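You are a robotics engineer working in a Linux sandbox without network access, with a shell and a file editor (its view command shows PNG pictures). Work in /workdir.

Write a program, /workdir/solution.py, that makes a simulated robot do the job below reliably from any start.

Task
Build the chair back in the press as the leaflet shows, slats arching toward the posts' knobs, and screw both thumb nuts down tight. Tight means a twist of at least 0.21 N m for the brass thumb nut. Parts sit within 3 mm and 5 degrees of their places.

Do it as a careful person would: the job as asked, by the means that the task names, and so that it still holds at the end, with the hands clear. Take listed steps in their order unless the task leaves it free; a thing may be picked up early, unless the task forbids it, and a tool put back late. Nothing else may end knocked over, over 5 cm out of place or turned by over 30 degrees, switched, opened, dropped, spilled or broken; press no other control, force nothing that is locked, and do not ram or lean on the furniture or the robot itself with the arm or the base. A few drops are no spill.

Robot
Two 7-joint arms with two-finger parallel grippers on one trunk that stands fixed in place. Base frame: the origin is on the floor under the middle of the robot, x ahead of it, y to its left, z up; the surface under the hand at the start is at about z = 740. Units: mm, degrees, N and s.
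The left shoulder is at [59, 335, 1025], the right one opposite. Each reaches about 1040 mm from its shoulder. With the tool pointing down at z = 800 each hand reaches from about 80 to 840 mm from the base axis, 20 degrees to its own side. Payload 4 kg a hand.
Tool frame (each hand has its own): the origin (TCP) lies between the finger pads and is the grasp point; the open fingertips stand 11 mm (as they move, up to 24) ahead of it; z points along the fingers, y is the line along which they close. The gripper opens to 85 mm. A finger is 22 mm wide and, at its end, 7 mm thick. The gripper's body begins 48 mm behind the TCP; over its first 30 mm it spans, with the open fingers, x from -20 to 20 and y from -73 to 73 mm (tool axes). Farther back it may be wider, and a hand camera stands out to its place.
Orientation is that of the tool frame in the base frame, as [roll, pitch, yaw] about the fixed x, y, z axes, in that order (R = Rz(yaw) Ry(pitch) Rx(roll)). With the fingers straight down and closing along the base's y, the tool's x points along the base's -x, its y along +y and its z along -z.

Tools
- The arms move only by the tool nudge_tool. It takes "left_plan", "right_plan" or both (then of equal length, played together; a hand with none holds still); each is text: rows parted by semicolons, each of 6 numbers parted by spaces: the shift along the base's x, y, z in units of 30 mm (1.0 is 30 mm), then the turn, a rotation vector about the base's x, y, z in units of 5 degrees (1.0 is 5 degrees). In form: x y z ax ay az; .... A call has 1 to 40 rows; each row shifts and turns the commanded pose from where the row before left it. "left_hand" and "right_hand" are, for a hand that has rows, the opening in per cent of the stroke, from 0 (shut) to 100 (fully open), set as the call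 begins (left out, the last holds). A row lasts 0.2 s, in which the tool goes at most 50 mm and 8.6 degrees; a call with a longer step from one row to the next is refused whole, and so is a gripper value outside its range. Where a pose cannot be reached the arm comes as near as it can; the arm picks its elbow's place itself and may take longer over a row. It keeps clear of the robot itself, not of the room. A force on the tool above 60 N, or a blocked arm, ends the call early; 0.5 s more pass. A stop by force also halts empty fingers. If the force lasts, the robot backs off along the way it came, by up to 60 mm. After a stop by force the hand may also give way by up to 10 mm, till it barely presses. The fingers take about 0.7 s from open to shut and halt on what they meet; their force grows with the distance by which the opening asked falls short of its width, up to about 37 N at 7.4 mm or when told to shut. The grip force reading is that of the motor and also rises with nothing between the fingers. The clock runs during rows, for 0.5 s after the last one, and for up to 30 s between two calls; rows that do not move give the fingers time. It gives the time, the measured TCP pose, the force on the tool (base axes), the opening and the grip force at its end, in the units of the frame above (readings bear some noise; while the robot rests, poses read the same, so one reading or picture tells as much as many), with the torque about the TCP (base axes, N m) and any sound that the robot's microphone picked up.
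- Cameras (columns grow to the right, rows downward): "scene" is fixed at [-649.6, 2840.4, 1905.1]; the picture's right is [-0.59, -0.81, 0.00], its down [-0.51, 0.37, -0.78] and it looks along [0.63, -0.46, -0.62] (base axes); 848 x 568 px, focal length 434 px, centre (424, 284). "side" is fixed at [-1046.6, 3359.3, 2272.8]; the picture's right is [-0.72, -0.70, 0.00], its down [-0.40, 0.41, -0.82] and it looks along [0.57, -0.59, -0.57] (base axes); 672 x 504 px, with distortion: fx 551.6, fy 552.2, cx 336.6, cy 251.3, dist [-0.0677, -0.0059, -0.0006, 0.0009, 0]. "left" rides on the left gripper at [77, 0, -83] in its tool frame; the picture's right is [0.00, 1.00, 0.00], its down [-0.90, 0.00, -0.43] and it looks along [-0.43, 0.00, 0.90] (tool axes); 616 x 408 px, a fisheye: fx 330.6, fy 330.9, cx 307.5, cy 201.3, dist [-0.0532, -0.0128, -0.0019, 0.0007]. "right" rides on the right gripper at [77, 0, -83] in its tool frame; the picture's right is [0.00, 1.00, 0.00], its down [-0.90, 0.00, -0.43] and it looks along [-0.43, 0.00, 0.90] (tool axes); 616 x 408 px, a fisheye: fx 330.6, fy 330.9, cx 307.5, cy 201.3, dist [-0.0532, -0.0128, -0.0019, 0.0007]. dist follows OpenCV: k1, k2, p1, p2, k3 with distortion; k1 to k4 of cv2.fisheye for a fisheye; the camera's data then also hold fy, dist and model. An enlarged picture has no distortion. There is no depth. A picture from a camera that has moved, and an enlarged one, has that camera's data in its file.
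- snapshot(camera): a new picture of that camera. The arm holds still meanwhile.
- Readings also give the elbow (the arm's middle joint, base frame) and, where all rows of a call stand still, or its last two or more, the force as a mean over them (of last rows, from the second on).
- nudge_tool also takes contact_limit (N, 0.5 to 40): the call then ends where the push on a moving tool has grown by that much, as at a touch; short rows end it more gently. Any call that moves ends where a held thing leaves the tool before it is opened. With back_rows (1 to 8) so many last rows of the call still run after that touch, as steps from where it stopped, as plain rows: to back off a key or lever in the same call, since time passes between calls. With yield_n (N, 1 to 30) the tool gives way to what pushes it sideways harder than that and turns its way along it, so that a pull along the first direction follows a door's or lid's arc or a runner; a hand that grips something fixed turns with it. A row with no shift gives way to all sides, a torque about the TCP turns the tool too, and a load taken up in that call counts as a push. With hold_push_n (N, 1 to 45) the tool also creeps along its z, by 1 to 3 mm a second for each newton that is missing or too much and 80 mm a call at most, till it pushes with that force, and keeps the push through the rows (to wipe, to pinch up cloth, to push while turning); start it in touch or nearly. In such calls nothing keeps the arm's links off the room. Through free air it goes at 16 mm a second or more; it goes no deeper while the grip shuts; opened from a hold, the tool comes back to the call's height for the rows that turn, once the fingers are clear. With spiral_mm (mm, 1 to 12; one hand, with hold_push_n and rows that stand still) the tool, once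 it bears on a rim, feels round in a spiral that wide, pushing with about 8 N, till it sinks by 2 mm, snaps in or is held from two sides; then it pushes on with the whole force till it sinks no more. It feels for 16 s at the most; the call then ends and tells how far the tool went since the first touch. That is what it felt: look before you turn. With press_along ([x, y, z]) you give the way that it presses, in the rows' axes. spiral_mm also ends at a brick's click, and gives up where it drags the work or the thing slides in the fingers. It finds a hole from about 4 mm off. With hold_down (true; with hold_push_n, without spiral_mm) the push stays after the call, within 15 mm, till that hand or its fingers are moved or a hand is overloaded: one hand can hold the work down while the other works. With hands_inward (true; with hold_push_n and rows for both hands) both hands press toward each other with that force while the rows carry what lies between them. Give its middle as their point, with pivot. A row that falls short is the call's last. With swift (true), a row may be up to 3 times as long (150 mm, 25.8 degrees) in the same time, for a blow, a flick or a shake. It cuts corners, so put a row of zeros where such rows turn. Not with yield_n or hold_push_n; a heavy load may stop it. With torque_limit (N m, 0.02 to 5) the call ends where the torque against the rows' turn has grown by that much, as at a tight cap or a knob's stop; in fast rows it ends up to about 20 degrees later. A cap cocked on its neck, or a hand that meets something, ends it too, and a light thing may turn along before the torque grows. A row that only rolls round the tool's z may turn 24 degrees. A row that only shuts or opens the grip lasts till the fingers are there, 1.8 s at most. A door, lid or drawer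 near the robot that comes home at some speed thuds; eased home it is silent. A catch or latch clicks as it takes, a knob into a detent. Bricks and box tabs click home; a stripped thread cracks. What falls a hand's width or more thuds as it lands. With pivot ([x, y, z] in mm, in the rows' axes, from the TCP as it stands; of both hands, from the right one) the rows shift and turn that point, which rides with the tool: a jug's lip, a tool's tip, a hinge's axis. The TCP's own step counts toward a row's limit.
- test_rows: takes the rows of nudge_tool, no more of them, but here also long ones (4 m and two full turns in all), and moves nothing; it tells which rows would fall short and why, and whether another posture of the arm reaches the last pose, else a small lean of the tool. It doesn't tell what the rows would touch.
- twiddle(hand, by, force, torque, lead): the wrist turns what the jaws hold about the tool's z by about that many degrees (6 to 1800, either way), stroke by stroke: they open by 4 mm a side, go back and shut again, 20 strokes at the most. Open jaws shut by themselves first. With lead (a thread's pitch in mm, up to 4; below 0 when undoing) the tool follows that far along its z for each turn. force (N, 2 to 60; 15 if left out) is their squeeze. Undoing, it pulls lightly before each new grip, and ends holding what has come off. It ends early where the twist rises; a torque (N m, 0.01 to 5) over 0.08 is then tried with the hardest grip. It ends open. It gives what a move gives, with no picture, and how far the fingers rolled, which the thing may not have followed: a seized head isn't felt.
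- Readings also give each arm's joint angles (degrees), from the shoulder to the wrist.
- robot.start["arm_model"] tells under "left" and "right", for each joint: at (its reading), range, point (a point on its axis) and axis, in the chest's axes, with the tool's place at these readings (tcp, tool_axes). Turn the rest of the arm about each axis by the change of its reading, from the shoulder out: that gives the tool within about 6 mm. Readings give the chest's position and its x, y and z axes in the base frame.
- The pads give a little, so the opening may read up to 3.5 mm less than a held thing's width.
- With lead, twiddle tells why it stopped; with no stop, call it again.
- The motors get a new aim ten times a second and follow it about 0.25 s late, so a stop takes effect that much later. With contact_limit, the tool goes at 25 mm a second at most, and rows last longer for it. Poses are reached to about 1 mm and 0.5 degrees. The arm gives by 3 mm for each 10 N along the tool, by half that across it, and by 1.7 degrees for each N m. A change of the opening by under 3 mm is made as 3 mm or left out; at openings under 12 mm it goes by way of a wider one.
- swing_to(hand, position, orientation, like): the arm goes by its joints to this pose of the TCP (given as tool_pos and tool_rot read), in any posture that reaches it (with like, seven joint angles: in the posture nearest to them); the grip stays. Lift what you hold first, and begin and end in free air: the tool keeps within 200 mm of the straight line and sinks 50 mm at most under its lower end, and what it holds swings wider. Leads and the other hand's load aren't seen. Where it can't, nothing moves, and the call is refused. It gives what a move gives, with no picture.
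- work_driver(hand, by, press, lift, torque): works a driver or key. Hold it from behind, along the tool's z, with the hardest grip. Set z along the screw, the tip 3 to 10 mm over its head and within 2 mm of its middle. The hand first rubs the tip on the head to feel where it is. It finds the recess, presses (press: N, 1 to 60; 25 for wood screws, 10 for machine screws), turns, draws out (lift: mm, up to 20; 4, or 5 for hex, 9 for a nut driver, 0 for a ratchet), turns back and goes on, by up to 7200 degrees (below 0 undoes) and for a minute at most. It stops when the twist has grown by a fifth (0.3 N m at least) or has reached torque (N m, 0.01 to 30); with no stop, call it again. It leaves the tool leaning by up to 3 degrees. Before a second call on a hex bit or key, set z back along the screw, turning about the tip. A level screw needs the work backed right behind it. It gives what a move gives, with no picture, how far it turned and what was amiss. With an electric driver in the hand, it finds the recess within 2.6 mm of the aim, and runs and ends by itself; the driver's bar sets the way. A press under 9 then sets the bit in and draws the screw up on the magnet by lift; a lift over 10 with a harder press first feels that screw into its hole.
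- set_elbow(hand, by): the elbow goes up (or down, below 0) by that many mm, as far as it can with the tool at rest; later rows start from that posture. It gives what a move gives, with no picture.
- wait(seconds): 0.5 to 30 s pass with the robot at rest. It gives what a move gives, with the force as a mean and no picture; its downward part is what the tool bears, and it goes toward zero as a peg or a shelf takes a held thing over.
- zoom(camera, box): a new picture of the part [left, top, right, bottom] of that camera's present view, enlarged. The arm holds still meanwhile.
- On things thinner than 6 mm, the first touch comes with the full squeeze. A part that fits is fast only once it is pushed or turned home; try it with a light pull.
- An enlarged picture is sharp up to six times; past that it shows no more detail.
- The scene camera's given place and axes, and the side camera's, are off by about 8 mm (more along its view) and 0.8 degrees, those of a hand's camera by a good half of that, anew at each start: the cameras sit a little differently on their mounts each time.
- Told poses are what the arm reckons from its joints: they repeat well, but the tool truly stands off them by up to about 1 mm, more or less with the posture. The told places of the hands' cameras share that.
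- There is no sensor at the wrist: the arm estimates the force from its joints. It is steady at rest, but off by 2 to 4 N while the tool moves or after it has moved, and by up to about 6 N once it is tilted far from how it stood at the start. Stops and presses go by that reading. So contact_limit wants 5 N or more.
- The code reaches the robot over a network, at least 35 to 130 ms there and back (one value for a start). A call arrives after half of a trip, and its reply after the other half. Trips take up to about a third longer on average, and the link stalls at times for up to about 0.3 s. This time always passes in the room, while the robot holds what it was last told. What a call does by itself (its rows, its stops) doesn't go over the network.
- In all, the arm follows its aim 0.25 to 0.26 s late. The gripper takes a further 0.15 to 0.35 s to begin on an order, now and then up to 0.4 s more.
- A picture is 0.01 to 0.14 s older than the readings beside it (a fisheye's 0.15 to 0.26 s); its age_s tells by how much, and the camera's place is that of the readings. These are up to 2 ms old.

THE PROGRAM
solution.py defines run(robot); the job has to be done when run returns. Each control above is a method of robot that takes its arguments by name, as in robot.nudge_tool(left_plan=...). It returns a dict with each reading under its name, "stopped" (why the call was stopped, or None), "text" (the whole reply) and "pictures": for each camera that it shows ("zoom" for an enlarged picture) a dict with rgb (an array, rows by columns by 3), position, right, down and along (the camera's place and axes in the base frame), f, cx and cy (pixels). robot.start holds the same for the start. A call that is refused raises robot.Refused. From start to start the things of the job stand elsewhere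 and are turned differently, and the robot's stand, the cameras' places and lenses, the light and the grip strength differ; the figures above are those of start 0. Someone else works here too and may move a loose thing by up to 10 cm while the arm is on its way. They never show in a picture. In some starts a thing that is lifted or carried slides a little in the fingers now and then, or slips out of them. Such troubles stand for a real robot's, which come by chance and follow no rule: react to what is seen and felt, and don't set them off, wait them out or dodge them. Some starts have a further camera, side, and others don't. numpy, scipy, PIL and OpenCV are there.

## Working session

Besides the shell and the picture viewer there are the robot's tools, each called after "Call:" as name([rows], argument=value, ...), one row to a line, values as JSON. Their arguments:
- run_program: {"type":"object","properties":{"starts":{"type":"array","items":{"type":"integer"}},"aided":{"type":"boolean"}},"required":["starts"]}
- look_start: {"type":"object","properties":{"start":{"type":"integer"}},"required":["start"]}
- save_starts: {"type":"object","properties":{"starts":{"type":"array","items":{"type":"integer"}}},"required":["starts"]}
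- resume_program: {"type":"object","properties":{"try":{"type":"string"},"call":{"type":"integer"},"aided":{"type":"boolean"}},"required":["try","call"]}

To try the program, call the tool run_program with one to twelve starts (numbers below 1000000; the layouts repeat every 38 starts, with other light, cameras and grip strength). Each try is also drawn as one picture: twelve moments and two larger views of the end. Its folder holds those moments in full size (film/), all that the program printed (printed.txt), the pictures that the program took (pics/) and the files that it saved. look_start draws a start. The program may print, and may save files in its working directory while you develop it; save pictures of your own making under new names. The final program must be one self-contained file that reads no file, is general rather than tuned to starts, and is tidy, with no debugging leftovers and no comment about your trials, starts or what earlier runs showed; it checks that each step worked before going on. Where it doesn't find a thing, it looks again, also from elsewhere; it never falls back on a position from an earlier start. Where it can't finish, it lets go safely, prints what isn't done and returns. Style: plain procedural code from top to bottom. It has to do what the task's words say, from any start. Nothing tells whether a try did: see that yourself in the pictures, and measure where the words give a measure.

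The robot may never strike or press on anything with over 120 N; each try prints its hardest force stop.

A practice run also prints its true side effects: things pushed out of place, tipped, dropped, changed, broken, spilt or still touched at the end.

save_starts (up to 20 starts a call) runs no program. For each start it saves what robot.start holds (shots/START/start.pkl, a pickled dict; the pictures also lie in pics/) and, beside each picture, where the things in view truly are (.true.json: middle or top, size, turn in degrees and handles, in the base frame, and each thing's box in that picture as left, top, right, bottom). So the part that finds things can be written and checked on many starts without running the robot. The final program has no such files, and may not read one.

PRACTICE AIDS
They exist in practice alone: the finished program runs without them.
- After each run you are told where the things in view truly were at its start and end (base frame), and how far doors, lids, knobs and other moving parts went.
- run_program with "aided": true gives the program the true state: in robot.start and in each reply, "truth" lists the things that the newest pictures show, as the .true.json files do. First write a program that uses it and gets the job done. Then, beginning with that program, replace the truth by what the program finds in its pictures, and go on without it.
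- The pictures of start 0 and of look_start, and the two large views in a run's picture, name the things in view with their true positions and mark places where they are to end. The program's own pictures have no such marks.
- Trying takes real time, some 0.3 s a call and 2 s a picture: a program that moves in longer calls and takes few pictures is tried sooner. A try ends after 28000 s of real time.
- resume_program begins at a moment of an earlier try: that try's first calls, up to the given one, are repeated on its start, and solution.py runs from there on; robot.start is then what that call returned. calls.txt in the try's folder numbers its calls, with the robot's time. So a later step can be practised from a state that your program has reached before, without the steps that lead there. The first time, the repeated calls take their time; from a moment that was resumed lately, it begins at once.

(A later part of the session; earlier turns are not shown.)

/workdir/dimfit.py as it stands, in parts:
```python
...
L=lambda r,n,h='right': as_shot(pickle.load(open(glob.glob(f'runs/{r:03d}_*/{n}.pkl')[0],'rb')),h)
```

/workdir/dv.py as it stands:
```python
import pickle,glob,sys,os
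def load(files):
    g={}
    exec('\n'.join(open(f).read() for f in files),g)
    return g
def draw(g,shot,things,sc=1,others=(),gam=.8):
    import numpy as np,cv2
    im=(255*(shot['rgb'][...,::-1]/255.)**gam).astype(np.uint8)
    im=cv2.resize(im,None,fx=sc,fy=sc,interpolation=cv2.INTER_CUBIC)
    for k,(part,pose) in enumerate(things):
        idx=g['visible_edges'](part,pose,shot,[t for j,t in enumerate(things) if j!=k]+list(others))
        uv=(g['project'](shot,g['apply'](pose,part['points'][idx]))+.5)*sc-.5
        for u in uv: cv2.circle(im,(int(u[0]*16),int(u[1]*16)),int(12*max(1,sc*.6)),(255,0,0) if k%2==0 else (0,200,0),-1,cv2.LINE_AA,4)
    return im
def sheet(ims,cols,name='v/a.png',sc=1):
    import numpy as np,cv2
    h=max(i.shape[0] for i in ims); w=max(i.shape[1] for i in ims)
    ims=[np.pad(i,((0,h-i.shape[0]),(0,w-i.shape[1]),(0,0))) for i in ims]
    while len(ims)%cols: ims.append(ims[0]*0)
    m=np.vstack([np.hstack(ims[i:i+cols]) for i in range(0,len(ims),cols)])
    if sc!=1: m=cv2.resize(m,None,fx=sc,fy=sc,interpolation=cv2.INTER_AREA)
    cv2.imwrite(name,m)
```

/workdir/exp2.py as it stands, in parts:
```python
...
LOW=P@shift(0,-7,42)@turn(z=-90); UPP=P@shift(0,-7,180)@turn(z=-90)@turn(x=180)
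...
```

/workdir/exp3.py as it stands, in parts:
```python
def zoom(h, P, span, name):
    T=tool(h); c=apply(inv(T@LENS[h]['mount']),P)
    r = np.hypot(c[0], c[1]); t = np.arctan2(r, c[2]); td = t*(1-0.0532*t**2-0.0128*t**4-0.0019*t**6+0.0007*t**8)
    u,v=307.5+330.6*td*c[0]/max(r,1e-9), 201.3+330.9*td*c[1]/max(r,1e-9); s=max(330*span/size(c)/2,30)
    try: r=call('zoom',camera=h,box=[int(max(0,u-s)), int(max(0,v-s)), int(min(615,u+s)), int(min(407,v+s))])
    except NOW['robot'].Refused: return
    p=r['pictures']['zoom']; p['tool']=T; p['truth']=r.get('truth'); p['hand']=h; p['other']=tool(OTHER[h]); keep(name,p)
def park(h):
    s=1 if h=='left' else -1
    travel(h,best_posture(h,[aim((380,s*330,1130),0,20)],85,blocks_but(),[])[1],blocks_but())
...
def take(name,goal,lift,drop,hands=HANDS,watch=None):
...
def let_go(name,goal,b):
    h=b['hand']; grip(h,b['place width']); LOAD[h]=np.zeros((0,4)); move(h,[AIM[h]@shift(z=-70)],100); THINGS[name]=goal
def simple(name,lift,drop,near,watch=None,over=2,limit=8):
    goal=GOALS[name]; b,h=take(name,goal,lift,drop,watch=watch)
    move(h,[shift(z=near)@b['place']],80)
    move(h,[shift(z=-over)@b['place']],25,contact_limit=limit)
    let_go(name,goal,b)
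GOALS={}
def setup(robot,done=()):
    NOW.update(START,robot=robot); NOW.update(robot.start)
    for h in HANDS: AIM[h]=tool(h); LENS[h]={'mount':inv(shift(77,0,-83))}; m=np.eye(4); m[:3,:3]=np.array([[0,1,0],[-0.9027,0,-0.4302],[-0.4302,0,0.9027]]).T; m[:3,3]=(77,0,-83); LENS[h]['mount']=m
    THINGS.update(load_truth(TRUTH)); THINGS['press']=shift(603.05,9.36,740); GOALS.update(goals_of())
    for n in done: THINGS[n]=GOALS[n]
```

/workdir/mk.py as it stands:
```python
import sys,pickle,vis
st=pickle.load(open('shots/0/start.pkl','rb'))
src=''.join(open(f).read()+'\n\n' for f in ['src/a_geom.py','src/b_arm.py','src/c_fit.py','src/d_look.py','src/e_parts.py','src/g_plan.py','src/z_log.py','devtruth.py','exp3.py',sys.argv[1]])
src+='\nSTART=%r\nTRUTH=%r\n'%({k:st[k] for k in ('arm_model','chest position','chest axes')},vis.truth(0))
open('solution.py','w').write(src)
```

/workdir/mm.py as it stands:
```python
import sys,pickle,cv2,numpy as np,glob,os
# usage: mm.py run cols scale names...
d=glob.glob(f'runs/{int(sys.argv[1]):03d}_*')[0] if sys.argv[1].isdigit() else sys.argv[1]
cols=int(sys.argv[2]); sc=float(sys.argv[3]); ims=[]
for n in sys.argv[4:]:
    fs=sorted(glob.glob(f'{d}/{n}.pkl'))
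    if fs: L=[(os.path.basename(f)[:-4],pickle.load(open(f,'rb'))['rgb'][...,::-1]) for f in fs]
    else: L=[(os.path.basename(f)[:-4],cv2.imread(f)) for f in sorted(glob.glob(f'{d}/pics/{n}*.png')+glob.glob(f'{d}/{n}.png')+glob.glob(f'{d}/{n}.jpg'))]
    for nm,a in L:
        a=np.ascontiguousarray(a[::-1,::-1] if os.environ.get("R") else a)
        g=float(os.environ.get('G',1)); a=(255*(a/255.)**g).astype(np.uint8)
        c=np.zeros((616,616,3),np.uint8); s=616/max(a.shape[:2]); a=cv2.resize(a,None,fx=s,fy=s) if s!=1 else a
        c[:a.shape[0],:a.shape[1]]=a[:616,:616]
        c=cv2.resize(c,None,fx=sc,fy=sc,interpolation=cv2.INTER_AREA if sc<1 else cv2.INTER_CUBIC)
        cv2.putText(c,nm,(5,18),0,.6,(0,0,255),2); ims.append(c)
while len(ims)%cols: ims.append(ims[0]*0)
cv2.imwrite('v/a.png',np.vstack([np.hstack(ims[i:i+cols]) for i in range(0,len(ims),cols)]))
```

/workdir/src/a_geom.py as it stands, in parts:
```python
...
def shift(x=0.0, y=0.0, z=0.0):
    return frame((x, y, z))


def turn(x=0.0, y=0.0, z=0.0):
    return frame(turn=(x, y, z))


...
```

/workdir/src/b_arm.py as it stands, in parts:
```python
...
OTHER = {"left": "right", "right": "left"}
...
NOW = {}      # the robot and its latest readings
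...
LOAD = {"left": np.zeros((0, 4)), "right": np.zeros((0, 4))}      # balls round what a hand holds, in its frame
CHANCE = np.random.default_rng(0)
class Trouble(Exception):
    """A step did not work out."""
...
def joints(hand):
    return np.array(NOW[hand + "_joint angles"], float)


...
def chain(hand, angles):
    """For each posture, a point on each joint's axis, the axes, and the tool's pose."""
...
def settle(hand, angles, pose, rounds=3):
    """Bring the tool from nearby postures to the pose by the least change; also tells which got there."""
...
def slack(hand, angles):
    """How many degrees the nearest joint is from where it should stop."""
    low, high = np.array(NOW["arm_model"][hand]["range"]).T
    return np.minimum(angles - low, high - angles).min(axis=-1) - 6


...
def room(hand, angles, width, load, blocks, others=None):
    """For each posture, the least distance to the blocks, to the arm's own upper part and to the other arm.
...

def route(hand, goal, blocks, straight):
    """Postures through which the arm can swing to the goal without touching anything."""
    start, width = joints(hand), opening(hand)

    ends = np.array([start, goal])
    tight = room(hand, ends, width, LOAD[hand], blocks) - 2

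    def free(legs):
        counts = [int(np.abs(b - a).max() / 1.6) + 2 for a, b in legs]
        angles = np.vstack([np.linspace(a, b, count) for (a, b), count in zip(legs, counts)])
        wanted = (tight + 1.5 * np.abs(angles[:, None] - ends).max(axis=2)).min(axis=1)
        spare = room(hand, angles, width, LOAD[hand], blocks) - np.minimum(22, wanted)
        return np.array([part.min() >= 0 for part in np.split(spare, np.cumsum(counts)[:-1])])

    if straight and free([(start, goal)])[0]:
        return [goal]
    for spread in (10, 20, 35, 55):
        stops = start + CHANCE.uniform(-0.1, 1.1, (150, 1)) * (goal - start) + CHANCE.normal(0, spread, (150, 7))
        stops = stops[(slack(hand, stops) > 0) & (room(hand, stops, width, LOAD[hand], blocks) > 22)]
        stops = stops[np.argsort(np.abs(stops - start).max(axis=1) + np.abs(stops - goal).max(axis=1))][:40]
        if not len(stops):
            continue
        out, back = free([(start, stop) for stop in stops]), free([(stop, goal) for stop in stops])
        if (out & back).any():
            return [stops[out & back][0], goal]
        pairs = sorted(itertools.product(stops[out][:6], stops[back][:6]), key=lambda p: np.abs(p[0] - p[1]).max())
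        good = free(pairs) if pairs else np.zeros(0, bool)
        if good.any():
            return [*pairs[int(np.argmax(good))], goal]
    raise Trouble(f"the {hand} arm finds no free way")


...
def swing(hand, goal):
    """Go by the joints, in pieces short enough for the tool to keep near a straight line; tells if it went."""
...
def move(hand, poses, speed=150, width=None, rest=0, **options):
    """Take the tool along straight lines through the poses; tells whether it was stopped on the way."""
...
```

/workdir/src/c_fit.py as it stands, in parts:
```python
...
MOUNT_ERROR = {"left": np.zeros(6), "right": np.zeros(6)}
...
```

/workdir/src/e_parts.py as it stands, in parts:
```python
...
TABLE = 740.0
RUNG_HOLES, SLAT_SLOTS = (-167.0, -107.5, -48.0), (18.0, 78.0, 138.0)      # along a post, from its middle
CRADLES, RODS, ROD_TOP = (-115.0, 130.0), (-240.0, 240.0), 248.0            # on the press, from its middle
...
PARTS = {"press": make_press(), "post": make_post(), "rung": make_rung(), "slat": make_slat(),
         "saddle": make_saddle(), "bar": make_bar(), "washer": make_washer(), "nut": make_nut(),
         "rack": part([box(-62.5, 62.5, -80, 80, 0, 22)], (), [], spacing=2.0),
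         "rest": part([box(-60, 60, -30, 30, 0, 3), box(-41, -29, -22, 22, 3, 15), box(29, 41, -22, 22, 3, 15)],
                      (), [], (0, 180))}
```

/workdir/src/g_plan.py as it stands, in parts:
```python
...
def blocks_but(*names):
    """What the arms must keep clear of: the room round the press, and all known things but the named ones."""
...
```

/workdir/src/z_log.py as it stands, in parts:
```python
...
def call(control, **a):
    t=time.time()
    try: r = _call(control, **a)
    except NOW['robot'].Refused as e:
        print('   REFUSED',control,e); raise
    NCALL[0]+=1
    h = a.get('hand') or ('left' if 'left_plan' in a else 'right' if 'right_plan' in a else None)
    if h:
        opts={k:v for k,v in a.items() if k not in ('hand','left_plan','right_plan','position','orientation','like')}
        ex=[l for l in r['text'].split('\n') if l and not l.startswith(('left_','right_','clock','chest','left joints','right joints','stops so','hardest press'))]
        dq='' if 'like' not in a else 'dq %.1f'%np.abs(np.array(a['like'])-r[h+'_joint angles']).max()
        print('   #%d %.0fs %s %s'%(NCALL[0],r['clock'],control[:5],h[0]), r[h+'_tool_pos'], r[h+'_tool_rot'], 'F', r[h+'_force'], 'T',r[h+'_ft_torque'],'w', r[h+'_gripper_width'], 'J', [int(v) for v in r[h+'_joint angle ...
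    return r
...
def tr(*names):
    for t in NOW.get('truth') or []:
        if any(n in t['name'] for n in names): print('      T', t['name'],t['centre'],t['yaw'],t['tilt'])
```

Call:
run_program(starts=[0], aided=true)

```text
start 0: the program ran to its end; ended at 184 s after 99 calls; force stops 0; side effects: none; picture: runs/011_start0/film.png
truly, at the start (base frame, mm): ash chair post middle [361.0, -34.0, 754.0], turned -92.0 degrees; ash chair post middle [419.0, 93.0, 754.0], turned -89.0 degrees; short oak rung middle [450.0, 454.0, 818.0], turned -90.0 degrees; short oak rung middle [505.0, 454.0, 818.0], turned -90.0 degrees; short oak rung middle [560.0, 454.0, 818.0], turned -90.0 degrees; arched cherry slat middle [451.0, 382.0, 818.0], turned -90.0 degrees; arched cherry slat middle [506.0, 382.0, 818.0], turned -90.0 degrees; arched cherry slat middle [561.0, 382.0, 818.0], turned -90.0 degrees; walnut saddle block middle [436.0, -351.0, 752.0], turned -29.0 degrees; walnut saddle block middle [341.0, -377.0, 752.0], turned -174.0 degrees; press bar middle [521.0, 27.0, 750.0], turned -88.0 degrees; steel washer middle [621.0, -319.0, 756.0], turned -107.0 degrees; steel washer middle [601.0, -386.0, 756.0], turned -107.0 degrees; brass thumb nut middle [357.0, -292.0, 747.0], turned -87.0 degrees; brass thumb nut middle [414.0, -417.0, 747.0], turned -67.0 degrees
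truly, at the end (base frame, mm): ash chair post middle [603.0, 3.0, 782.0], turned -90.0 degrees; ash chair post middle [419.0, 93.0, 754.0], turned -89.0 degrees; short oak rung middle [603.0, 170.0, 851.0], turned -135.0 degrees; short oak rung middle [603.0, 110.0, 851.0], turned -150.0 degrees; short oak rung middle [603.0, 50.0, 851.0], turned -150.0 degrees; arched cherry slat middle [603.0, -21.0, 851.0], turned -90.0 degrees; arched cherry slat middle [603.0, -81.0, 851.0], turned -90.0 degrees; arched cherry slat middle [603.0, -141.0, 851.0], turned -90.0 degrees; walnut saddle block middle [436.0, -351.0, 752.0], turned -29.0 degrees; walnut saddle block middle [341.0, -377.0, 752.0], turned -174.0 degrees; press bar middle [521.0, 27.0, 750.0], turned -88.0 degrees; steel washer middle [621.0, -319.0, 756.0], turned -107.0 degrees; steel washer middle [601.0, -386.0, 756.0], turned -107.0 degrees; brass thumb nut middle [357.0, -292.0, 747.0], turned -87.0 degrees; brass thumb nut middle [414.0, -417.0, 747.0], turned -67.0 degrees; washer rest middle [611.0, -352.0, 747.0], turned -107.0 degrees
, -19.9, -89.9] F [-0.9, -1.7, -1.3] T [0.15, -0.38, -0.01] w 5.9 J [-38, 41, -35, 79, 3, 68, 97]   
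view 0.8164352029672884
   #85 163s swing r [424.8, -62.2, 1018.5] [171.2, 31.3, -142.5] F [0.8, -3.5, 0.3] T [0.67, 0.11, 0.03] w 85.1 J [34, 4, 9, 117, -29, 32, -144] dq 2.6  
   #86 166s swing l [656.4, 274.1, 1207.9] [-157.3, -18.9, -91.9] F [1.4, 1.4, -0.8] T [-0.02, 0.01, -0.12] w 5.9 J [-22, 28, -37, 51, 1, 79, 80] dq 1.9  
   #87 169s swing l [331.7, -122.7, 1778.5] [-71.8, -19.4, -159.0] F [2.6, 0.4, 1.3] T [0.27, -0.19, -0.41] w 5.9 J [11, 11, -74, 33, 31, 35, 61] dq 2.3  
   #88 174s swing l [602.7, -133.0, 957.0] [-179.9, -19.8, -90.2] F [0.0, -0.1, 1.3] T [0.26, -0.25, 0.02] w 5.9 J [21, 58, -41, 41, 20, 74, 45] dq 0.4  
   #89 175s nudge l [602.9, -133.0, 934.7] [-179.8, -19.8, -90.2] F [0.9, -0.3, -0.4] T [0.16, 0.08, -0.1] w 5.9 J [20, 58, -41, 44, 20, 71, 44]   
   #90 177s nudge l [603.1, -133.5, 928.5] [-179.9, -19.9, -90.2] F [0.2, -0.6, -0.4] T [0.1, 0.11, -0.02] w 5.9 J [20, 59, -40, 44, 20, 70, 45]  {'contact_limit': 8} stopped in row 4 (left hand): the force on the tool changed by as much as was asked; the commanded pose now lies on the row's line, as far along as the tool got
   #91 178s nudge l [603.2, -133.4, 929.1] [-179.9, -19.8, -90.2] F [0.0, -0.3, -0.3] T [0.03, 0.06, -0.05] w 21.8 J [20, 59, -40, 44, 20, 70, 45]  {'left_hand': 25.88} 
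   #92 179s nudge l [603.0, -108.1, 995.4] [-179.8, -19.9, -90.2] F [-0.2, 0.7, 0.0] T [0.05, -0.24, -0.13] w 21.8 J [19, 54, -41, 40, 18, 78, 46]   
      T arched cherry slat [603.0, -21.0, 851.0] -90.0 0
      T arched cherry slat [603.0, -81.0, 851.0] -90.0 0
      T arched cherry slat [603.0, -141.0, 851.0] -90.0 0
   #94 181s nudge l [603.1, -108.9, 995.4] [-179.9, -19.9, -90.2] F [-0.5, 0.9, -0.2] T [0.03, -0.22, -0.14] w 85.1 J [19, 54, -41, 40, 18, 78, 46]  {'left_hand': 100.0} 
view 1.2951467081038537
   #95 184s swing l [592.3, 137.2, 1104.8] [-176.7, -36.5, -64.4] F [-0.1, -0.6, 0.0] T [0.0, -0.04, 0.06] w 85.1 J [-8, 19, -18, 84, -26, 55, 66] dq 0.6  
      T ash chair post [603.0, 3.0, 782.0] -90.0 0
      T ash chair post [419.0, 93.0, 754.0] -89.0 180
      T short oak rung [603.0, 170.0, 851.0] -135.0 0
      T short oak rung [603.0, 110.0, 851.0] -150.0 0
      T short oak rung [603.0, 50.0, 851.0] -150.0 0
      T arched cherry slat [603.0, -21.0, 851.0] -90.0 0
      T arched cherry slat [603.0, -81.0, 851.0] -90.0 0
      T arched cherry slat [603.0, -141.0, 851.0] -90.0 0
```

```bash
cd /workdir; cut -c1-220 runs/011_start0/printed.txt | grep -E "==|contact_limit|view|REF|Error|_hand': 0.0|stopped"; tail -9 runs/011_start0/printed.txt
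```

```text
== post lower left 1.2197555917875929 28
   #6 25s nudge l [361.3, -20.7, 767.0] [179.8, -9.9, -92.1] F [1.2, -0.7, 0.6] T [0.06, -0.14, 0.07] w 28.1 J [23, 45, -31, 109, 33, 26, 17]  {'left_hand': 0.0} 
   #11 37s nudge l [603.1, 15.4, 795.0] [-179.9, -9.8, -90.2] F [0.5, -0.1, 5.8] T [0.21, 0.25, 0.11] w 28.1 J [12, 57, -28, 68, 18, 53, 51]  {'contact_limit': 8} 
== rung 0 left 0.6446577829990039 10.5
   #18 49s nudge l [449.1, 454.4, 885.5] [180.0, -4.8, 0.0] F [1.4, -1.8, 0.4] T [0.36, 0.06, 0.41] w 10.4 J [-19, 22, -1, 112, -1, 41, 20]  {'left_hand': 0.0} 
view 2.876543594837117
   #25 66s nudge l [603.0, 169.5, 918.6] [-180.0, -5.1, -44.7] F [0.4, -1.4, 5.5] T [0.43, 0.1, 0.11] w 10.4 J [5, 39, -17, 76, 10, 61, 21]  {'contact_limit': 8} 
== rung 1 left 0.3168954357027909 10.5
   #32 76s nudge l [504.7, 453.9, 885.8] [-179.8, -5.0, 15.0] F [0.5, -0.6, 1.1] T [0.28, 0.15, 0.23] w 10.7 J [-15, 27, 0, 102, 0, 44, 0]  {'left_hand': 0.0} 
view 0.2212104393903545
   #38 87s nudge l [602.7, 110.2, 918.5] [179.8, -5.1, -45.0] F [0.7, -0.1, 2.6] T [0.1, 0.21, 0.03] w 10.7 J [12, 41, -16, 72, 9, 63, 16]  {'contact_limit': 8} 
== rung 2 left 0.30315238968026126 10.5
   #45 97s nudge l [559.5, 454.3, 885.8] [-180.0, -4.7, 15.0] F [1.4, -1.1, -0.1] T [0.28, -0.18, 0.13] w 10.7 J [-14, 33, 0, 91, 0, 50, -1]  {'left_hand': 0.0} 
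view 0.2212104393903545
   #51 106s nudge l [603.0, 50.2, 918.8] [179.8, -5.2, -44.9] F [2.3, -1.0, 2.9] T [0.15, 0.31, 0.12] w 10.7 J [18, 44, -15, 65, 10, 66, 11]  {'contact_limit': 8} 
== slat 0 left 1.7545069706885206 6
   #58 118s nudge l [450.6, 390.9, 884.0] [-179.9, -20.0, -90.0] F [1.1, -0.5, 1.5] T [0.03, -0.12, -0.02] w 5.9 J [-59, 41, -56, 104, 17, 53, 88]  {'left_hand': 0.0} 
view 0.2261086070727871
   #63 126s nudge l [603.7, -12.6, 929.0] [180.0, -20.1, -90.1] F [1.9, -0.4, 0.5] T [0.2, 0.1, -0.14] w 5.9 J [4, 51, -43, 63, 17, 63, 51]  {'contact_limit': 8} stopped in row 4 (left hand): the force on the tool change
== slat 1 left 1.307896676320353 6
   #70 136s nudge l [505.7, 391.0, 884.2] [179.8, -20.0, -89.9] F [0.0, 0.4, -0.3] T [0.01, -0.09, 0.01] w 5.9 J [-44, 39, -38, 94, 4, 56, 99]  {'left_hand': 0.0} 
view 0.2212334455384598
   #76 150s nudge l [603.0, -72.5, 928.7] [-179.9, -20.1, -90.0] F [0.4, -2.0, 0.5] T [0.45, -0.08, 0.06] w 5.9 J [12, 54, -42, 55, 19, 65, 47]  {'contact_limit': 8} stopped in row 4 (left hand): the force on the tool ch
== slat 2 left 3.0522616454034015 6
   #83 160s nudge l [561.4, 390.8, 884.5] [179.8, -19.9, -89.9] F [-1.9, 0.8, 0.7] T [0.25, -0.19, 0.2] w 5.9 J [-38, 44, -34, 83, 4, 61, 98]  {'left_hand': 0.0} 
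view 0.8164352029672884
   #90 177s nudge l [603.1, -133.5, 928.5] [-179.9, -19.9, -90.2] F [0.2, -0.6, -0.4] T [0.1, 0.11, -0.02] w 5.9 J [20, 59, -40, 44, 20, 70, 45]  {'contact_limit': 8} stopped in row 4 (left hand): the force on the tool c
view 1.2951467081038537
   #95 184s swing l [592.3, 137.2, 1104.8] [-176.7, -36.5, -64.4] F [-0.1, -0.6, 0.0] T [0.0, -0.04, 0.06] w 85.1 J [-8, 19, -18, 84, -26, 55, 66] dq 0.6  
      T ash chair post [603.0, 3.0, 782.0] -90.0 0
      T ash chair post [419.0, 93.0, 754.0] -89.0 180
      T short oak rung [603.0, 170.0, 851.0] -135.0 0
      T short oak rung [603.0, 110.0, 851.0] -150.0 0
      T short oak rung [603.0, 50.0, 851.0] -150.0 0
      T arched cherry slat [603.0, -21.0, 851.0] -90.0 0
      T arched cherry slat [603.0, -81.0, 851.0] -90.0 0
      T arched cherry slat [603.0, -141.0, 851.0] -90.0 0
```

```bash
cd /workdir; python3 mm.py 11 4 0.75 tops_a tops_b tops_c tops_d; cat > t4.py <<'E'
from dimfit import *
g2=load(['src/a_geom.py','src/e_parts.py']); PARTS=g2['PARTS']
np.set_printoptions(precision=2,suppress=True,linewidth=170)
MOUNT_ERROR['right']=np.array([2.49,3.76,0.32,0.27,-0.19,-0.01])
P=shift(603.05,9.36,740); LOW=P@shift(0,-7,42)@turn(z=-90)
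sh={n:L(11,n,h) for n,h in (('tops_a','left'),('tops_b','left'),('tops_c','right'),('tops_d','right'))}
st=[(PARTS['rung'],LOW@shift(x,0,69)) for x in (-167,-107.5,-48)]+[(PARTS['slat'],LOW@shift(x,0,69)) for x in (17,77,137)]
ims=[draw(g,s,[(PARTS['press'],P),(PARTS['post'],LOW)]+st) for s in sh.values()]
sheet(ims,2,'v/b.png')
E
python3 t4.py
```

```text
Traceback (most recent call last):
  File "/workdir/t4.py", line 2, in <module>
    g2=load(['src/a_geom.py','src/e_parts.py']); PARTS=g2['PARTS']
  File "/workdir/dv.py", line 4, in load
    exec('\n'.join(open(f).read() for f in files),g)
    ~~~~^^^^^^^^^^^^^^^^^^^^^^^^^^^^^^^^^^^^^^^^^^^^
  File "<string>", line 211, in <module>
  File "<string>", line 168, in make_post
  File "<string>", line 131, in holds
NameError: name 'fingertip' is not defined
```

View /workdir/v/b.png

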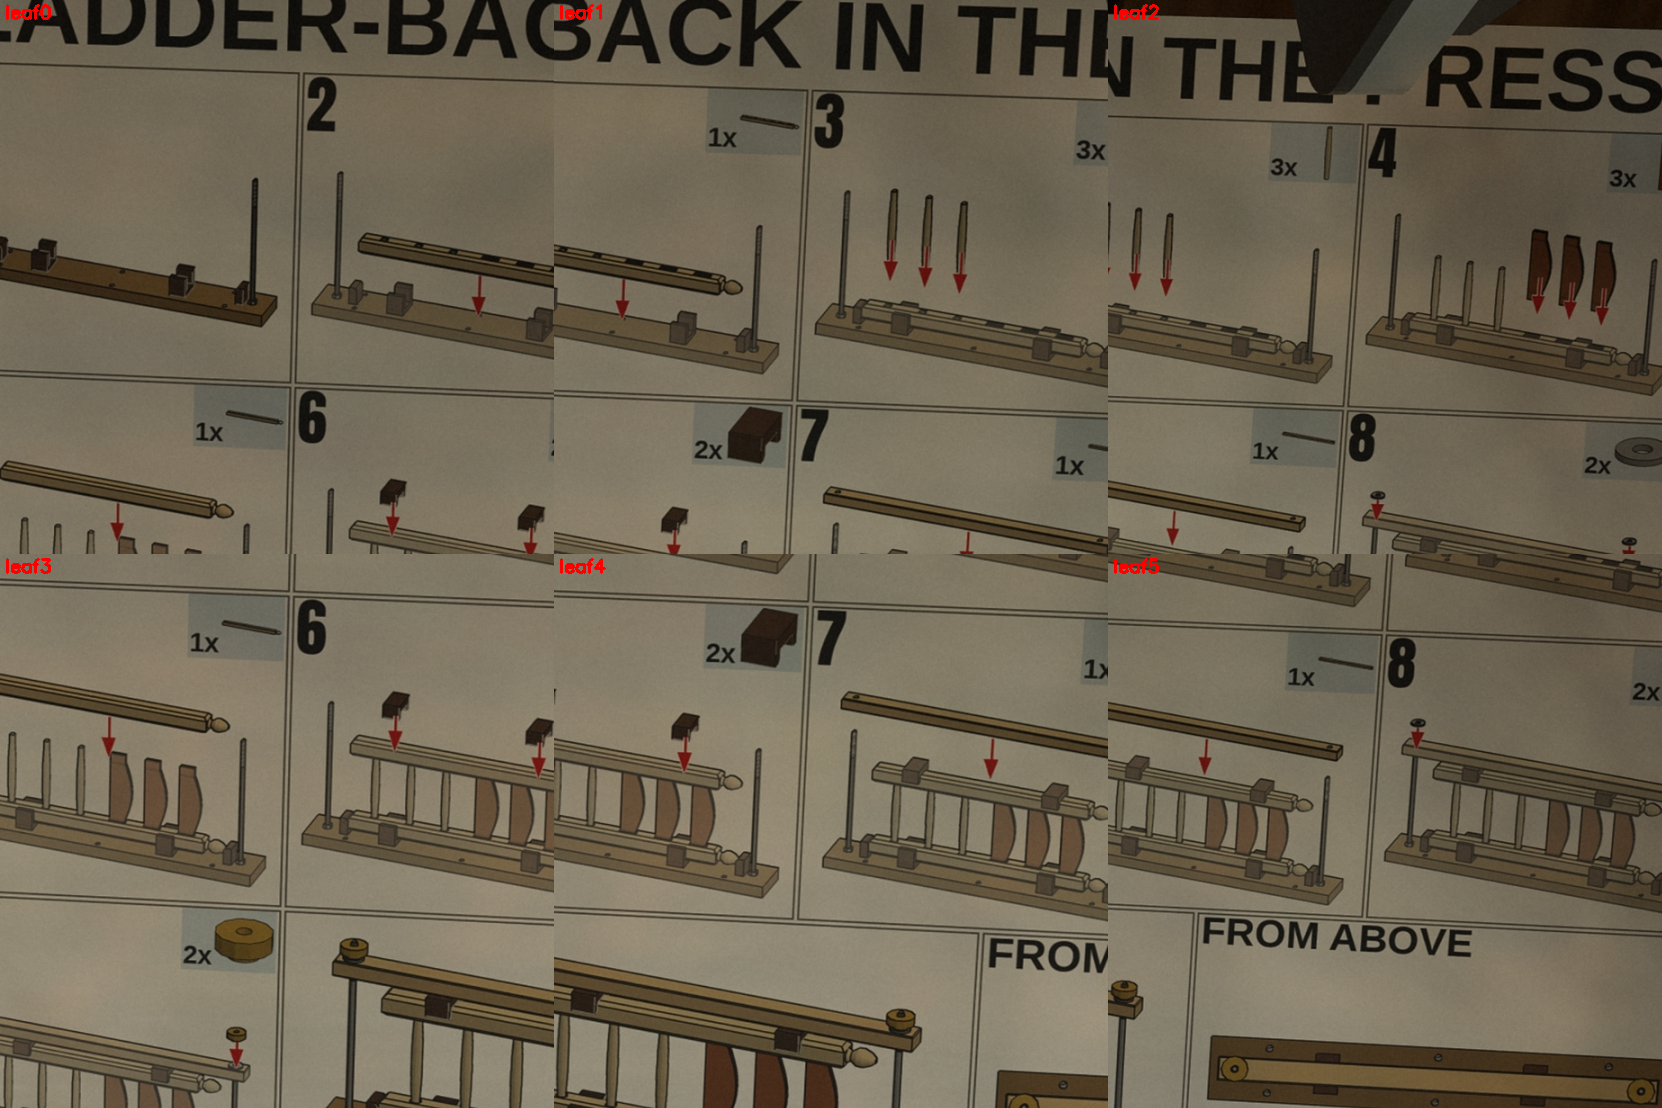

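```bash
cd /workdir; sed -i "s#load(\['src/a_geom.py','src/e_parts.py'\])#load(['src/a_geom.py','src/b_arm.py','src/e_parts.py'])#" t4.py; python3 t4.py
```

```text
(no output)
```

View /workdir/v/b.png

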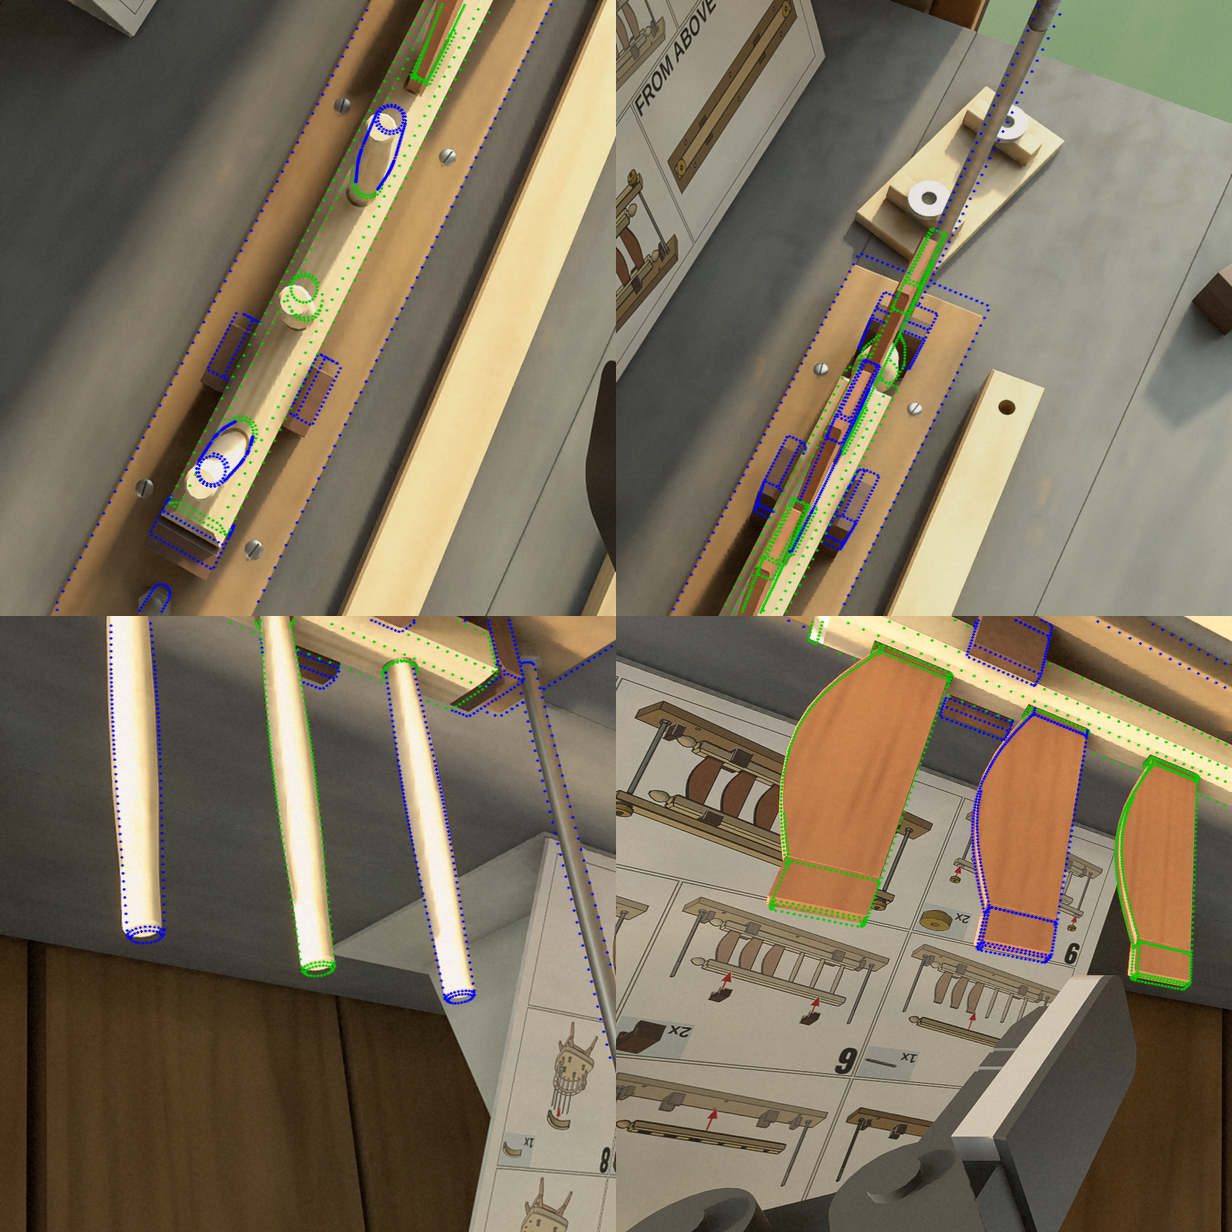

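```bash
cd /workdir; python3 - <<'E'
s=open('src/b_arm.py').read()
a=s.index('    for spread in (10, 20, 35, 55):'); b=s.index('    raise Trouble(f"the {hand} arm finds no free way")')
s=s[:a]+'''    line = np.linspace(start, goal, 7)
    raised = [settle(hand, angles[None], shift(x=-back, z=up) @ pose, 5)[0][0]
              for angles, pose in zip(line, chain(hand, line)[2]) for up, back in ((70, 0), (140, 40), (220, 100), (60, 120))]
    for spread in (4, 12, 25, 45):
        stops = np.vstack([raised] * 4 + [line] * 10)
        stops = stops + CHANCE.normal(0, spread, stops.shape) * (np.arange(len(stops)) >= straight * len(raised))[:, None]
        stops = stops[(slack(hand, stops) > 0) & (room(hand, stops, width, LOAD[hand], blocks) > 22)]
        stops = stops[np.argsort(effort(start, stops) + effort(stops, goal))][:50]
        if not len(stops):
            continue
        out, back = free([(start, stop) for stop in stops]), free([(stop, goal) for stop in stops])
        ways = [[stop] for stop in stops[out & back][:1]]
        pairs = list(itertools.product(stops[out][:7], stops[back][:7]))
        ways += [list(pair) for pair, good in zip(pairs, free(pairs) if pairs else ()) if good]
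        if ways:
            return min(ways, key=lambda way: sum(effort([start] + way, way + [goal]) + 20)) + [goal]
'''+s[b:]
s=s.replace('''def route(hand''','''def effort(start, end):
    """How long and how wide a swing between postures is."""
    change = np.abs(np.asarray(end) - start)
    return change.max(axis=-1) + 0.4 * change[..., :4].sum(axis=-1)


def route(hand''')
open('src/b_arm.py','w').write(s)
s=open('src/e_parts.py').read()
s=s.replace("(-167.0, -107.5, -48.0), (18.0, 78.0, 138.0)","(-167.0, -107.0, -47.0), (17.5, 77.5, 137.5)")
open('src/e_parts.py','w').write(s)
E
cat > e2.py <<'E'
def run(robot):
    setup(robot,['post lower','rung 0','rung 1','rung 2','slat 0','slat 1','slat 2'])
    W=[(603,210,920),(603,-210,920)]
    name='post upper'; goal=GOALS[name]; b,h=take(name,goal,60,40,watch=W); o=OTHER[h]
    move(h,[shift(z=17)@b['place']],60)
    zoom(o,(603,130,920),170,'up_a'); zoom(o,(603,-120,920),170,'up_b')
    for z in (11,8,5,2,0,-2):
        move(h,[shift(z=z)@b['place']],15,rest=2)
        if NOW[h+'_force'][2]>20: break
    let_go(name,goal,b); zoom(o,(603,130,920),170,'up_c'); zoom(o,(603,-120,920),170,'up_d'); tr('post','rung','slat')
    for n in ('saddle 0','saddle 1'):
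        simple(n,50,40,16); tr('saddle')
    name='bar 0'; goal=GOALS[name]; b,h=take(name,goal,60,55,watch=[(603,249,990),(603,-231,990)]); o=OTHER[h]
    move(h,[shift(z=46)@b['place']],60)
    zoom(o,(603,249,1000),70,'bar_a'); zoom(o,(603,-231,1000),70,'bar_b')
    move(h,[shift(z=-2)@b['place']],25,contact_limit=8)
    zoom(o,(603,249,980),90,'bar_c'); zoom(o,(603,-231,980),90,'bar_d'); tr('bar','saddle')
E
python3 mk.py e2.py
```

```text
(no output)
```

Call:
resume_program(try="011_start0", call=99, aided=true)

```text
start 0: the program crashed; ended at 237 s after 36 calls; force stops 0; side effects: lb saddle is still touched; picture: runs/012_start0/film.png
truly, at the start (base frame, mm): ash chair post middle [361.0, -34.0, 754.0], turned -92.0 degrees; ash chair post middle [419.0, 93.0, 754.0], turned -89.0 degrees; short oak rung middle [450.0, 454.0, 818.0], turned -90.0 degrees; short oak rung middle [505.0, 454.0, 818.0], turned -90.0 degrees; short oak rung middle [560.0, 454.0, 818.0], turned -90.0 degrees; arched cherry slat middle [451.0, 382.0, 818.0], turned -90.0 degrees; arched cherry slat middle [506.0, 382.0, 818.0], turned -90.0 degrees; arched cherry slat middle [561.0, 382.0, 818.0], turned -90.0 degrees; walnut saddle block middle [436.0, -351.0, 752.0], turned -29.0 degrees; walnut saddle block middle [341.0, -377.0, 752.0], turned -174.0 degrees; press bar middle [521.0, 27.0, 750.0], turned -88.0 degrees; steel washer middle [621.0, -319.0, 756.0], turned -107.0 degrees; steel washer middle [601.0, -386.0, 756.0], turned -107.0 degrees; brass thumb nut middle [357.0, -292.0, 747.0], turned -87.0 degrees; brass thumb nut middle [414.0, -417.0, 747.0], turned -67.0 degrees
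truly, at the end (base frame, mm): ash chair post middle [603.0, 3.0, 782.0], turned -90.0 degrees; ash chair post middle [603.0, 3.0, 920.0], turned -90.0 degrees; short oak rung middle [603.0, 170.0, 851.0], turned -135.0 degrees; short oak rung middle [603.0, 110.0, 851.0], turned -150.0 degrees; short oak rung middle [603.0, 50.0, 851.0], turned -150.0 degrees; arched cherry slat middle [603.0, -21.0, 851.0], turned -90.0 degrees; arched cherry slat middle [603.0, -81.0, 851.0], turned -90.0 degrees; arched cherry slat middle [603.0, -141.0, 851.0], turned -90.0 degrees; walnut saddle block middle [436.0, -351.0, 752.0], turned -29.0 degrees; walnut saddle block middle [832.0, -239.0, 1239.0], turned -40.0 degrees; press bar middle [521.0, 27.0, 750.0], turned -88.0 degrees; steel washer middle [621.0, -319.0, 756.0], turned -107.0 degrees; steel washer middle [601.0, -386.0, 756.0], turned -107.0 degrees; brass thumb nut middle [357.0, -292.0, 747.0], turned -87.0 degrees; brass thumb nut middle [414.0, -417.0, 747.0], turned -67.0 degrees; parts block middle [505.0, 421.0, 751.0], turned -90.0 degrees
85.1 J [26, 49, 49, 101, -23, 73, -141] dq 0.1  
   #25 218s nudge r [379.6, -373.5, 825.5] [-179.8, -29.9, -173.9] F [-1.7, 1.1, 1.6] T [0.11, -0.21, 0.08] w 66.2 J [26, 49, 49, 101, -23, 73, -141]  {'right_hand': 77.65} 
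   #26 220s nudge r [344.4, -376.2, 764.4] [-179.9, -30.0, -174.0] F [-1.2, 1.7, 1.6] T [-0.02, -0.16, 0.08] w 65.9 J [25, 54, 45, 109, -28, 62, -137]   
   #27 221s nudge r [344.4, -376.1, 764.7] [-179.8, -30.0, -174.0] F [-1.0, 1.7, 1.4] T [-0.02, -0.13, 0.08] w 50.0 J [25, 54, 45, 109, -28, 62, -137]  {'right_hand': 0.0} 
   #28 222s nudge r [344.2, -376.6, 815.2] [-179.8, -30.0, -174.0] F [-2.9, 0.7, 0.6] T [0.12, -0.59, -0.09] w 50.0 J [27, 48, 49, 108, -24, 67, -139]   
   #29 226s swing l [379.3, 330.4, 1130.3] [-180.0, -20.2, -0.1] F [1.7, 0.2, 1.0] T [0.18, 0.19, 0.17] w 43.7 J [1, -14, 1, 106, 0, 67, 0] dq 0.2  
   #30 231s swing r [621.9, -295.5, 1033.8] [-142.3, 0.5, -128.1] F [0.9, -1.8, -0.5] T [-0.02, 0.1, -0.23] w 50.0 J [55, 27, 53, 95, 8, 40, -144] dq 1.5  
   REFUSED swing_to it found no way there; nothing moved
   #31 236s swing r [820.3, -242.2, 1244.1] [-107.5, -49.0, -75.0] F [0.8, -4.4, -0.7] T [-0.24, 0.0, 0.34] w 50.0 J [42, 28, 50, 87, 51, -13, -110] dq 3.2  
   REFUSED swing_to it found no way there; nothing moved
   REFUSED swing_to it found no way there; nothing moved
   REFUSED swing_to it found no way there; nothing moved
   REFUSED swing_to it found no way there; nothing moved
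Traceback (most recent call last):
  File "solution.py", line 927, in run
    simple(n,50,40,16); tr('saddle')
    ~~~~~~^^^^^^^^^^^^
  File "solution.py", line 904, in simple
    goal=GOALS[name]; b,h=take(name,goal,lift,drop,watch=watch)
                          ~~~~^^^^^^^^^^^^^^^^^^^^^^^^^^^^^^^^^
  File "solution.py", line 899, in take
    goto(h,place_path(b['place'],drop),b['place width'],name)
    ~~~~^^^^^^^^^^^^^^^^^^^^^^^^^^^^^^^^^^^^^^^^^^^^^^^^^^^^^
  File "solution.py", line 884, in goto
    travel(h,q,blocks_but() if not len(LOAD[h]) else blocks_but(name))
    ~~~~~~^^^^^^^^^^^^^^^^^^^^^^^^^^^^^^^^^^^^^^^^^^^^^^^^^^^^^^^^^^^^
  File "solution.py", line 389, in travel
    raise Trouble(f"the {hand} arm can't swing to where it is needed")
<run_path>.Trouble: the right arm can't swing to where it is needed
```

```bash
cd /workdir; ls runs; cut -c1-200 runs/012_start0/printed.txt | grep -v swing
```

```text
003_start0
004_start0
005_start0
006_start0
007_start0
008_start0
009_start0
010_start0
011_start0
012_start0
== post upper left 0.8894545785979002 28
   #3 191s nudge l [418.8, 118.2, 836.2] [-180.0, -9.9, -89.0] F [0.5, -0.4, 0.3] T [0.15, 0.08, 0.17] w 44.4 J [6, 31, -23, 113, 5, 32, 57]  {'left_hand': 51.76} 
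   #4 192s nudge l [419.0, 106.3, 766.8] [179.9, -10.0, -89.0] F [0.9, 0.3, 0.4] T [0.19, 0.01, 0.1] w 44.4 J [11, 40, -19, 115, 9, 21, 54]   
   #5 194s nudge l [418.8, 106.2, 766.7] [179.9, -9.9, -89.1] F [1.4, 0.5, -0.7] T [0.24, 0.18, -0.02] w 28.1 J [11, 40, -19, 115, 9, 21, 54]  {'left_hand': 0.0} 
   #6 195s nudge l [418.5, 106.9, 826.6] [179.8, -9.9, -89.0] F [1.1, -0.7, -0.7] T [0.15, -0.02, -0.08] w 28.1 J [8, 33, -22, 113, 6, 31, 55]   
view 0.5537988578596009
   #11 203s nudge l [602.8, 15.7, 950.1] [-179.8, -9.9, -89.8] F [-1.3, -0.5, -1.0] T [0.26, -0.33, 0.12] w 28.1 J [18, 45, -15, 57, 3, 72, 59]   
   #14 204s nudge l [603.2, 15.2, 943.9] [-179.9, -9.9, -89.8] F [-0.6, -0.1, -1.7] T [0.07, -0.2, 0.04] w 28.1 J [18, 46, -15, 58, 3, 71, 59]   
   #15 205s nudge l [602.5, 15.7, 941.2] [-179.8, -9.9, -89.8] F [-0.1, 0.1, -2.1] T [0.0, -0.07, 0.13] w 28.1 J [18, 46, -15, 59, 3, 71, 59]   
   #16 206s nudge l [602.5, 15.7, 937.6] [-179.9, -9.9, -89.8] F [0.0, 0.9, -1.3] T [-0.15, -0.02, 0.15] w 28.1 J [18, 46, -15, 59, 3, 70, 59]   
   #17 208s nudge l [602.6, 15.7, 935.3] [-179.8, -9.9, -89.8] F [-0.5, 0.4, -1.4] T [0.01, -0.12, 0.27] w 28.1 J [18, 46, -15, 59, 3, 70, 59]   
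   #18 209s nudge l [602.7, 15.4, 932.8] [-179.8, -9.9, -89.8] F [-0.6, -0.4, -1.9] T [0.1, -0.17, 0.31] w 28.1 J [18, 46, -15, 59, 3, 69, 59]   
   #19 210s nudge l [602.8, 15.3, 932.8] [-179.8, -9.9, -89.8] F [-0.8, -0.4, 1.5] T [0.17, -0.24, 0.34] w 28.1 J [18, 46, -15, 59, 3, 69, 59]   
   #20 211s nudge l [602.9, 15.4, 930.3] [-179.8, -9.9, -89.8] F [-1.2, -1.3, 0.4] T [0.19, -0.4, 0.23] w 43.7 J [18, 46, -15, 60, 3, 69, 59]  {'left_hand': 51.76} 
   #21 213s nudge l [603.0, 28.4, 1000.0] [-179.8, -9.9, -89.8] F [0.2, 0.1, 0.4] T [-0.03, -0.12, -0.03] w 43.7 J [17, 43, -16, 53, 2, 79, 60]   
      T ash chair post [603.0, 3.0, 782.0] -90.0 0
      T ash chair post [603.0, 3.0, 920.0] -90.0 180
      T short oak rung [603.0, 170.0, 851.0] -135.0 0
      T short oak rung [603.0, 110.0, 851.0] -150.0 0
      T short oak rung [603.0, 50.0, 851.0] -150.0 0
      T arched cherry slat [603.0, -21.0, 851.0] -90.0 0
      T arched cherry slat [603.0, -81.0, 851.0] -90.0 0
      T arched cherry slat [603.0, -141.0, 851.0] -90.0 0
== saddle 0 right 3.1397362390381662 50
   #25 218s nudge r [379.6, -373.5, 825.5] [-179.8, -29.9, -173.9] F [-1.7, 1.1, 1.6] T [0.11, -0.21, 0.08] w 66.2 J [26, 49, 49, 101, -23, 73, -141]  {'right_hand': 77.65} 
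   #26 220s nudge r [344.4, -376.2, 764.4] [-179.9, -30.0, -174.0] F [-1.2, 1.7, 1.6] T [-0.02, -0.16, 0.08] w 65.9 J [25, 54, 45, 109, -28, 62, -137]   
   #27 221s nudge r [344.4, -376.1, 764.7] [-179.8, -30.0, -174.0] F [-1.0, 1.7, 1.4] T [-0.02, -0.13, 0.08] w 50.0 J [25, 54, 45, 109, -28, 62, -137]  {'right_hand': 0.0} 
   #28 222s nudge r [344.2, -376.6, 815.2] [-179.8, -30.0, -174.0] F [-2.9, 0.7, 0.6] T [0.12, -0.59, -0.09] w 50.0 J [27, 48, 49, 108, -24, 67, -139]   
Traceback (most recent call last):
  File "solution.py", line 927, in run
    simple(n,50,40,16); tr('saddle')
    ~~~~~~^^^^^^^^^^^^
  File "solution.py", line 904, in simple
    goal=GOALS[name]; b,h=take(name,goal,lift,drop,watch=watch)
                          ~~~~^^^^^^^^^^^^^^^^^^^^^^^^^^^^^^^^^
  File "solution.py", line 899, in take
    goto(h,place_path(b['place'],drop),b['place width'],name)
    ~~~~^^^^^^^^^^^^^^^^^^^^^^^^^^^^^^^^^^^^^^^^^^^^^^^^^^^^^
  File "solution.py", line 884, in goto
    travel(h,q,blocks_but() if not len(LOAD[h]) else blocks_but(name))
    ~~~~~~^^^^^^^^^^^^^^^^^^^^^^^^^^^^^^^^^^^^^^^^^^^^^^^^^^^^^^^^^^^^
  File "solution.py", line 389, in travel
```

```bash
cd /workdir; python3 - <<'E'
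s=open('src/z_log.py').read()
s=s.replace("print('   REFUSED',control,e); raise","print('   REFUSED',control,e,{k:np.round(v).tolist() for k,v in a.items() if k in('position','orientation','like')}); raise")
open('src/z_log.py','w').write(s)
E
cat > e3.py <<'E'
def run(robot):
    setup(robot)
    park('left'); park('right')
    h='right'; rng=np.random.default_rng(1); log=[]
    n=0
    while n<45:
        q=rng.normal((10,20,0,90,0,20,0),(35,20,35,25,50,55,70))
        if slack(h,q)<0: continue
        line=np.linspace(joints(h),q,30)
        if room(h,line,85,LOAD[h],blocks_but()).min()<20: continue
        pl=chain(h,line)[2][:,:3,3]
        dev=np.linalg.norm(pl-np.linspace(pl[0],pl[-1],30),axis=1).max(); sink=pl[[0,-1],2].min()-pl[:,2].min()
        if dev>150 or sink>35 or pl[:,2].min()<1020: continue
        q0=joints(h); t=NOW['clock']; ok=swing(h,q); n+=1
        print('TEST',ok,'dev %.0f sink %.0f'%(dev,sink),q0.round(),q.round(),(joints(h)-q).round() if ok else '', 'dt %.1f dq %.0f'%(NOW['clock']-t,np.abs(q-q0).max()))
E
python3 mk.py e3.py
```

```text
(no output)
```

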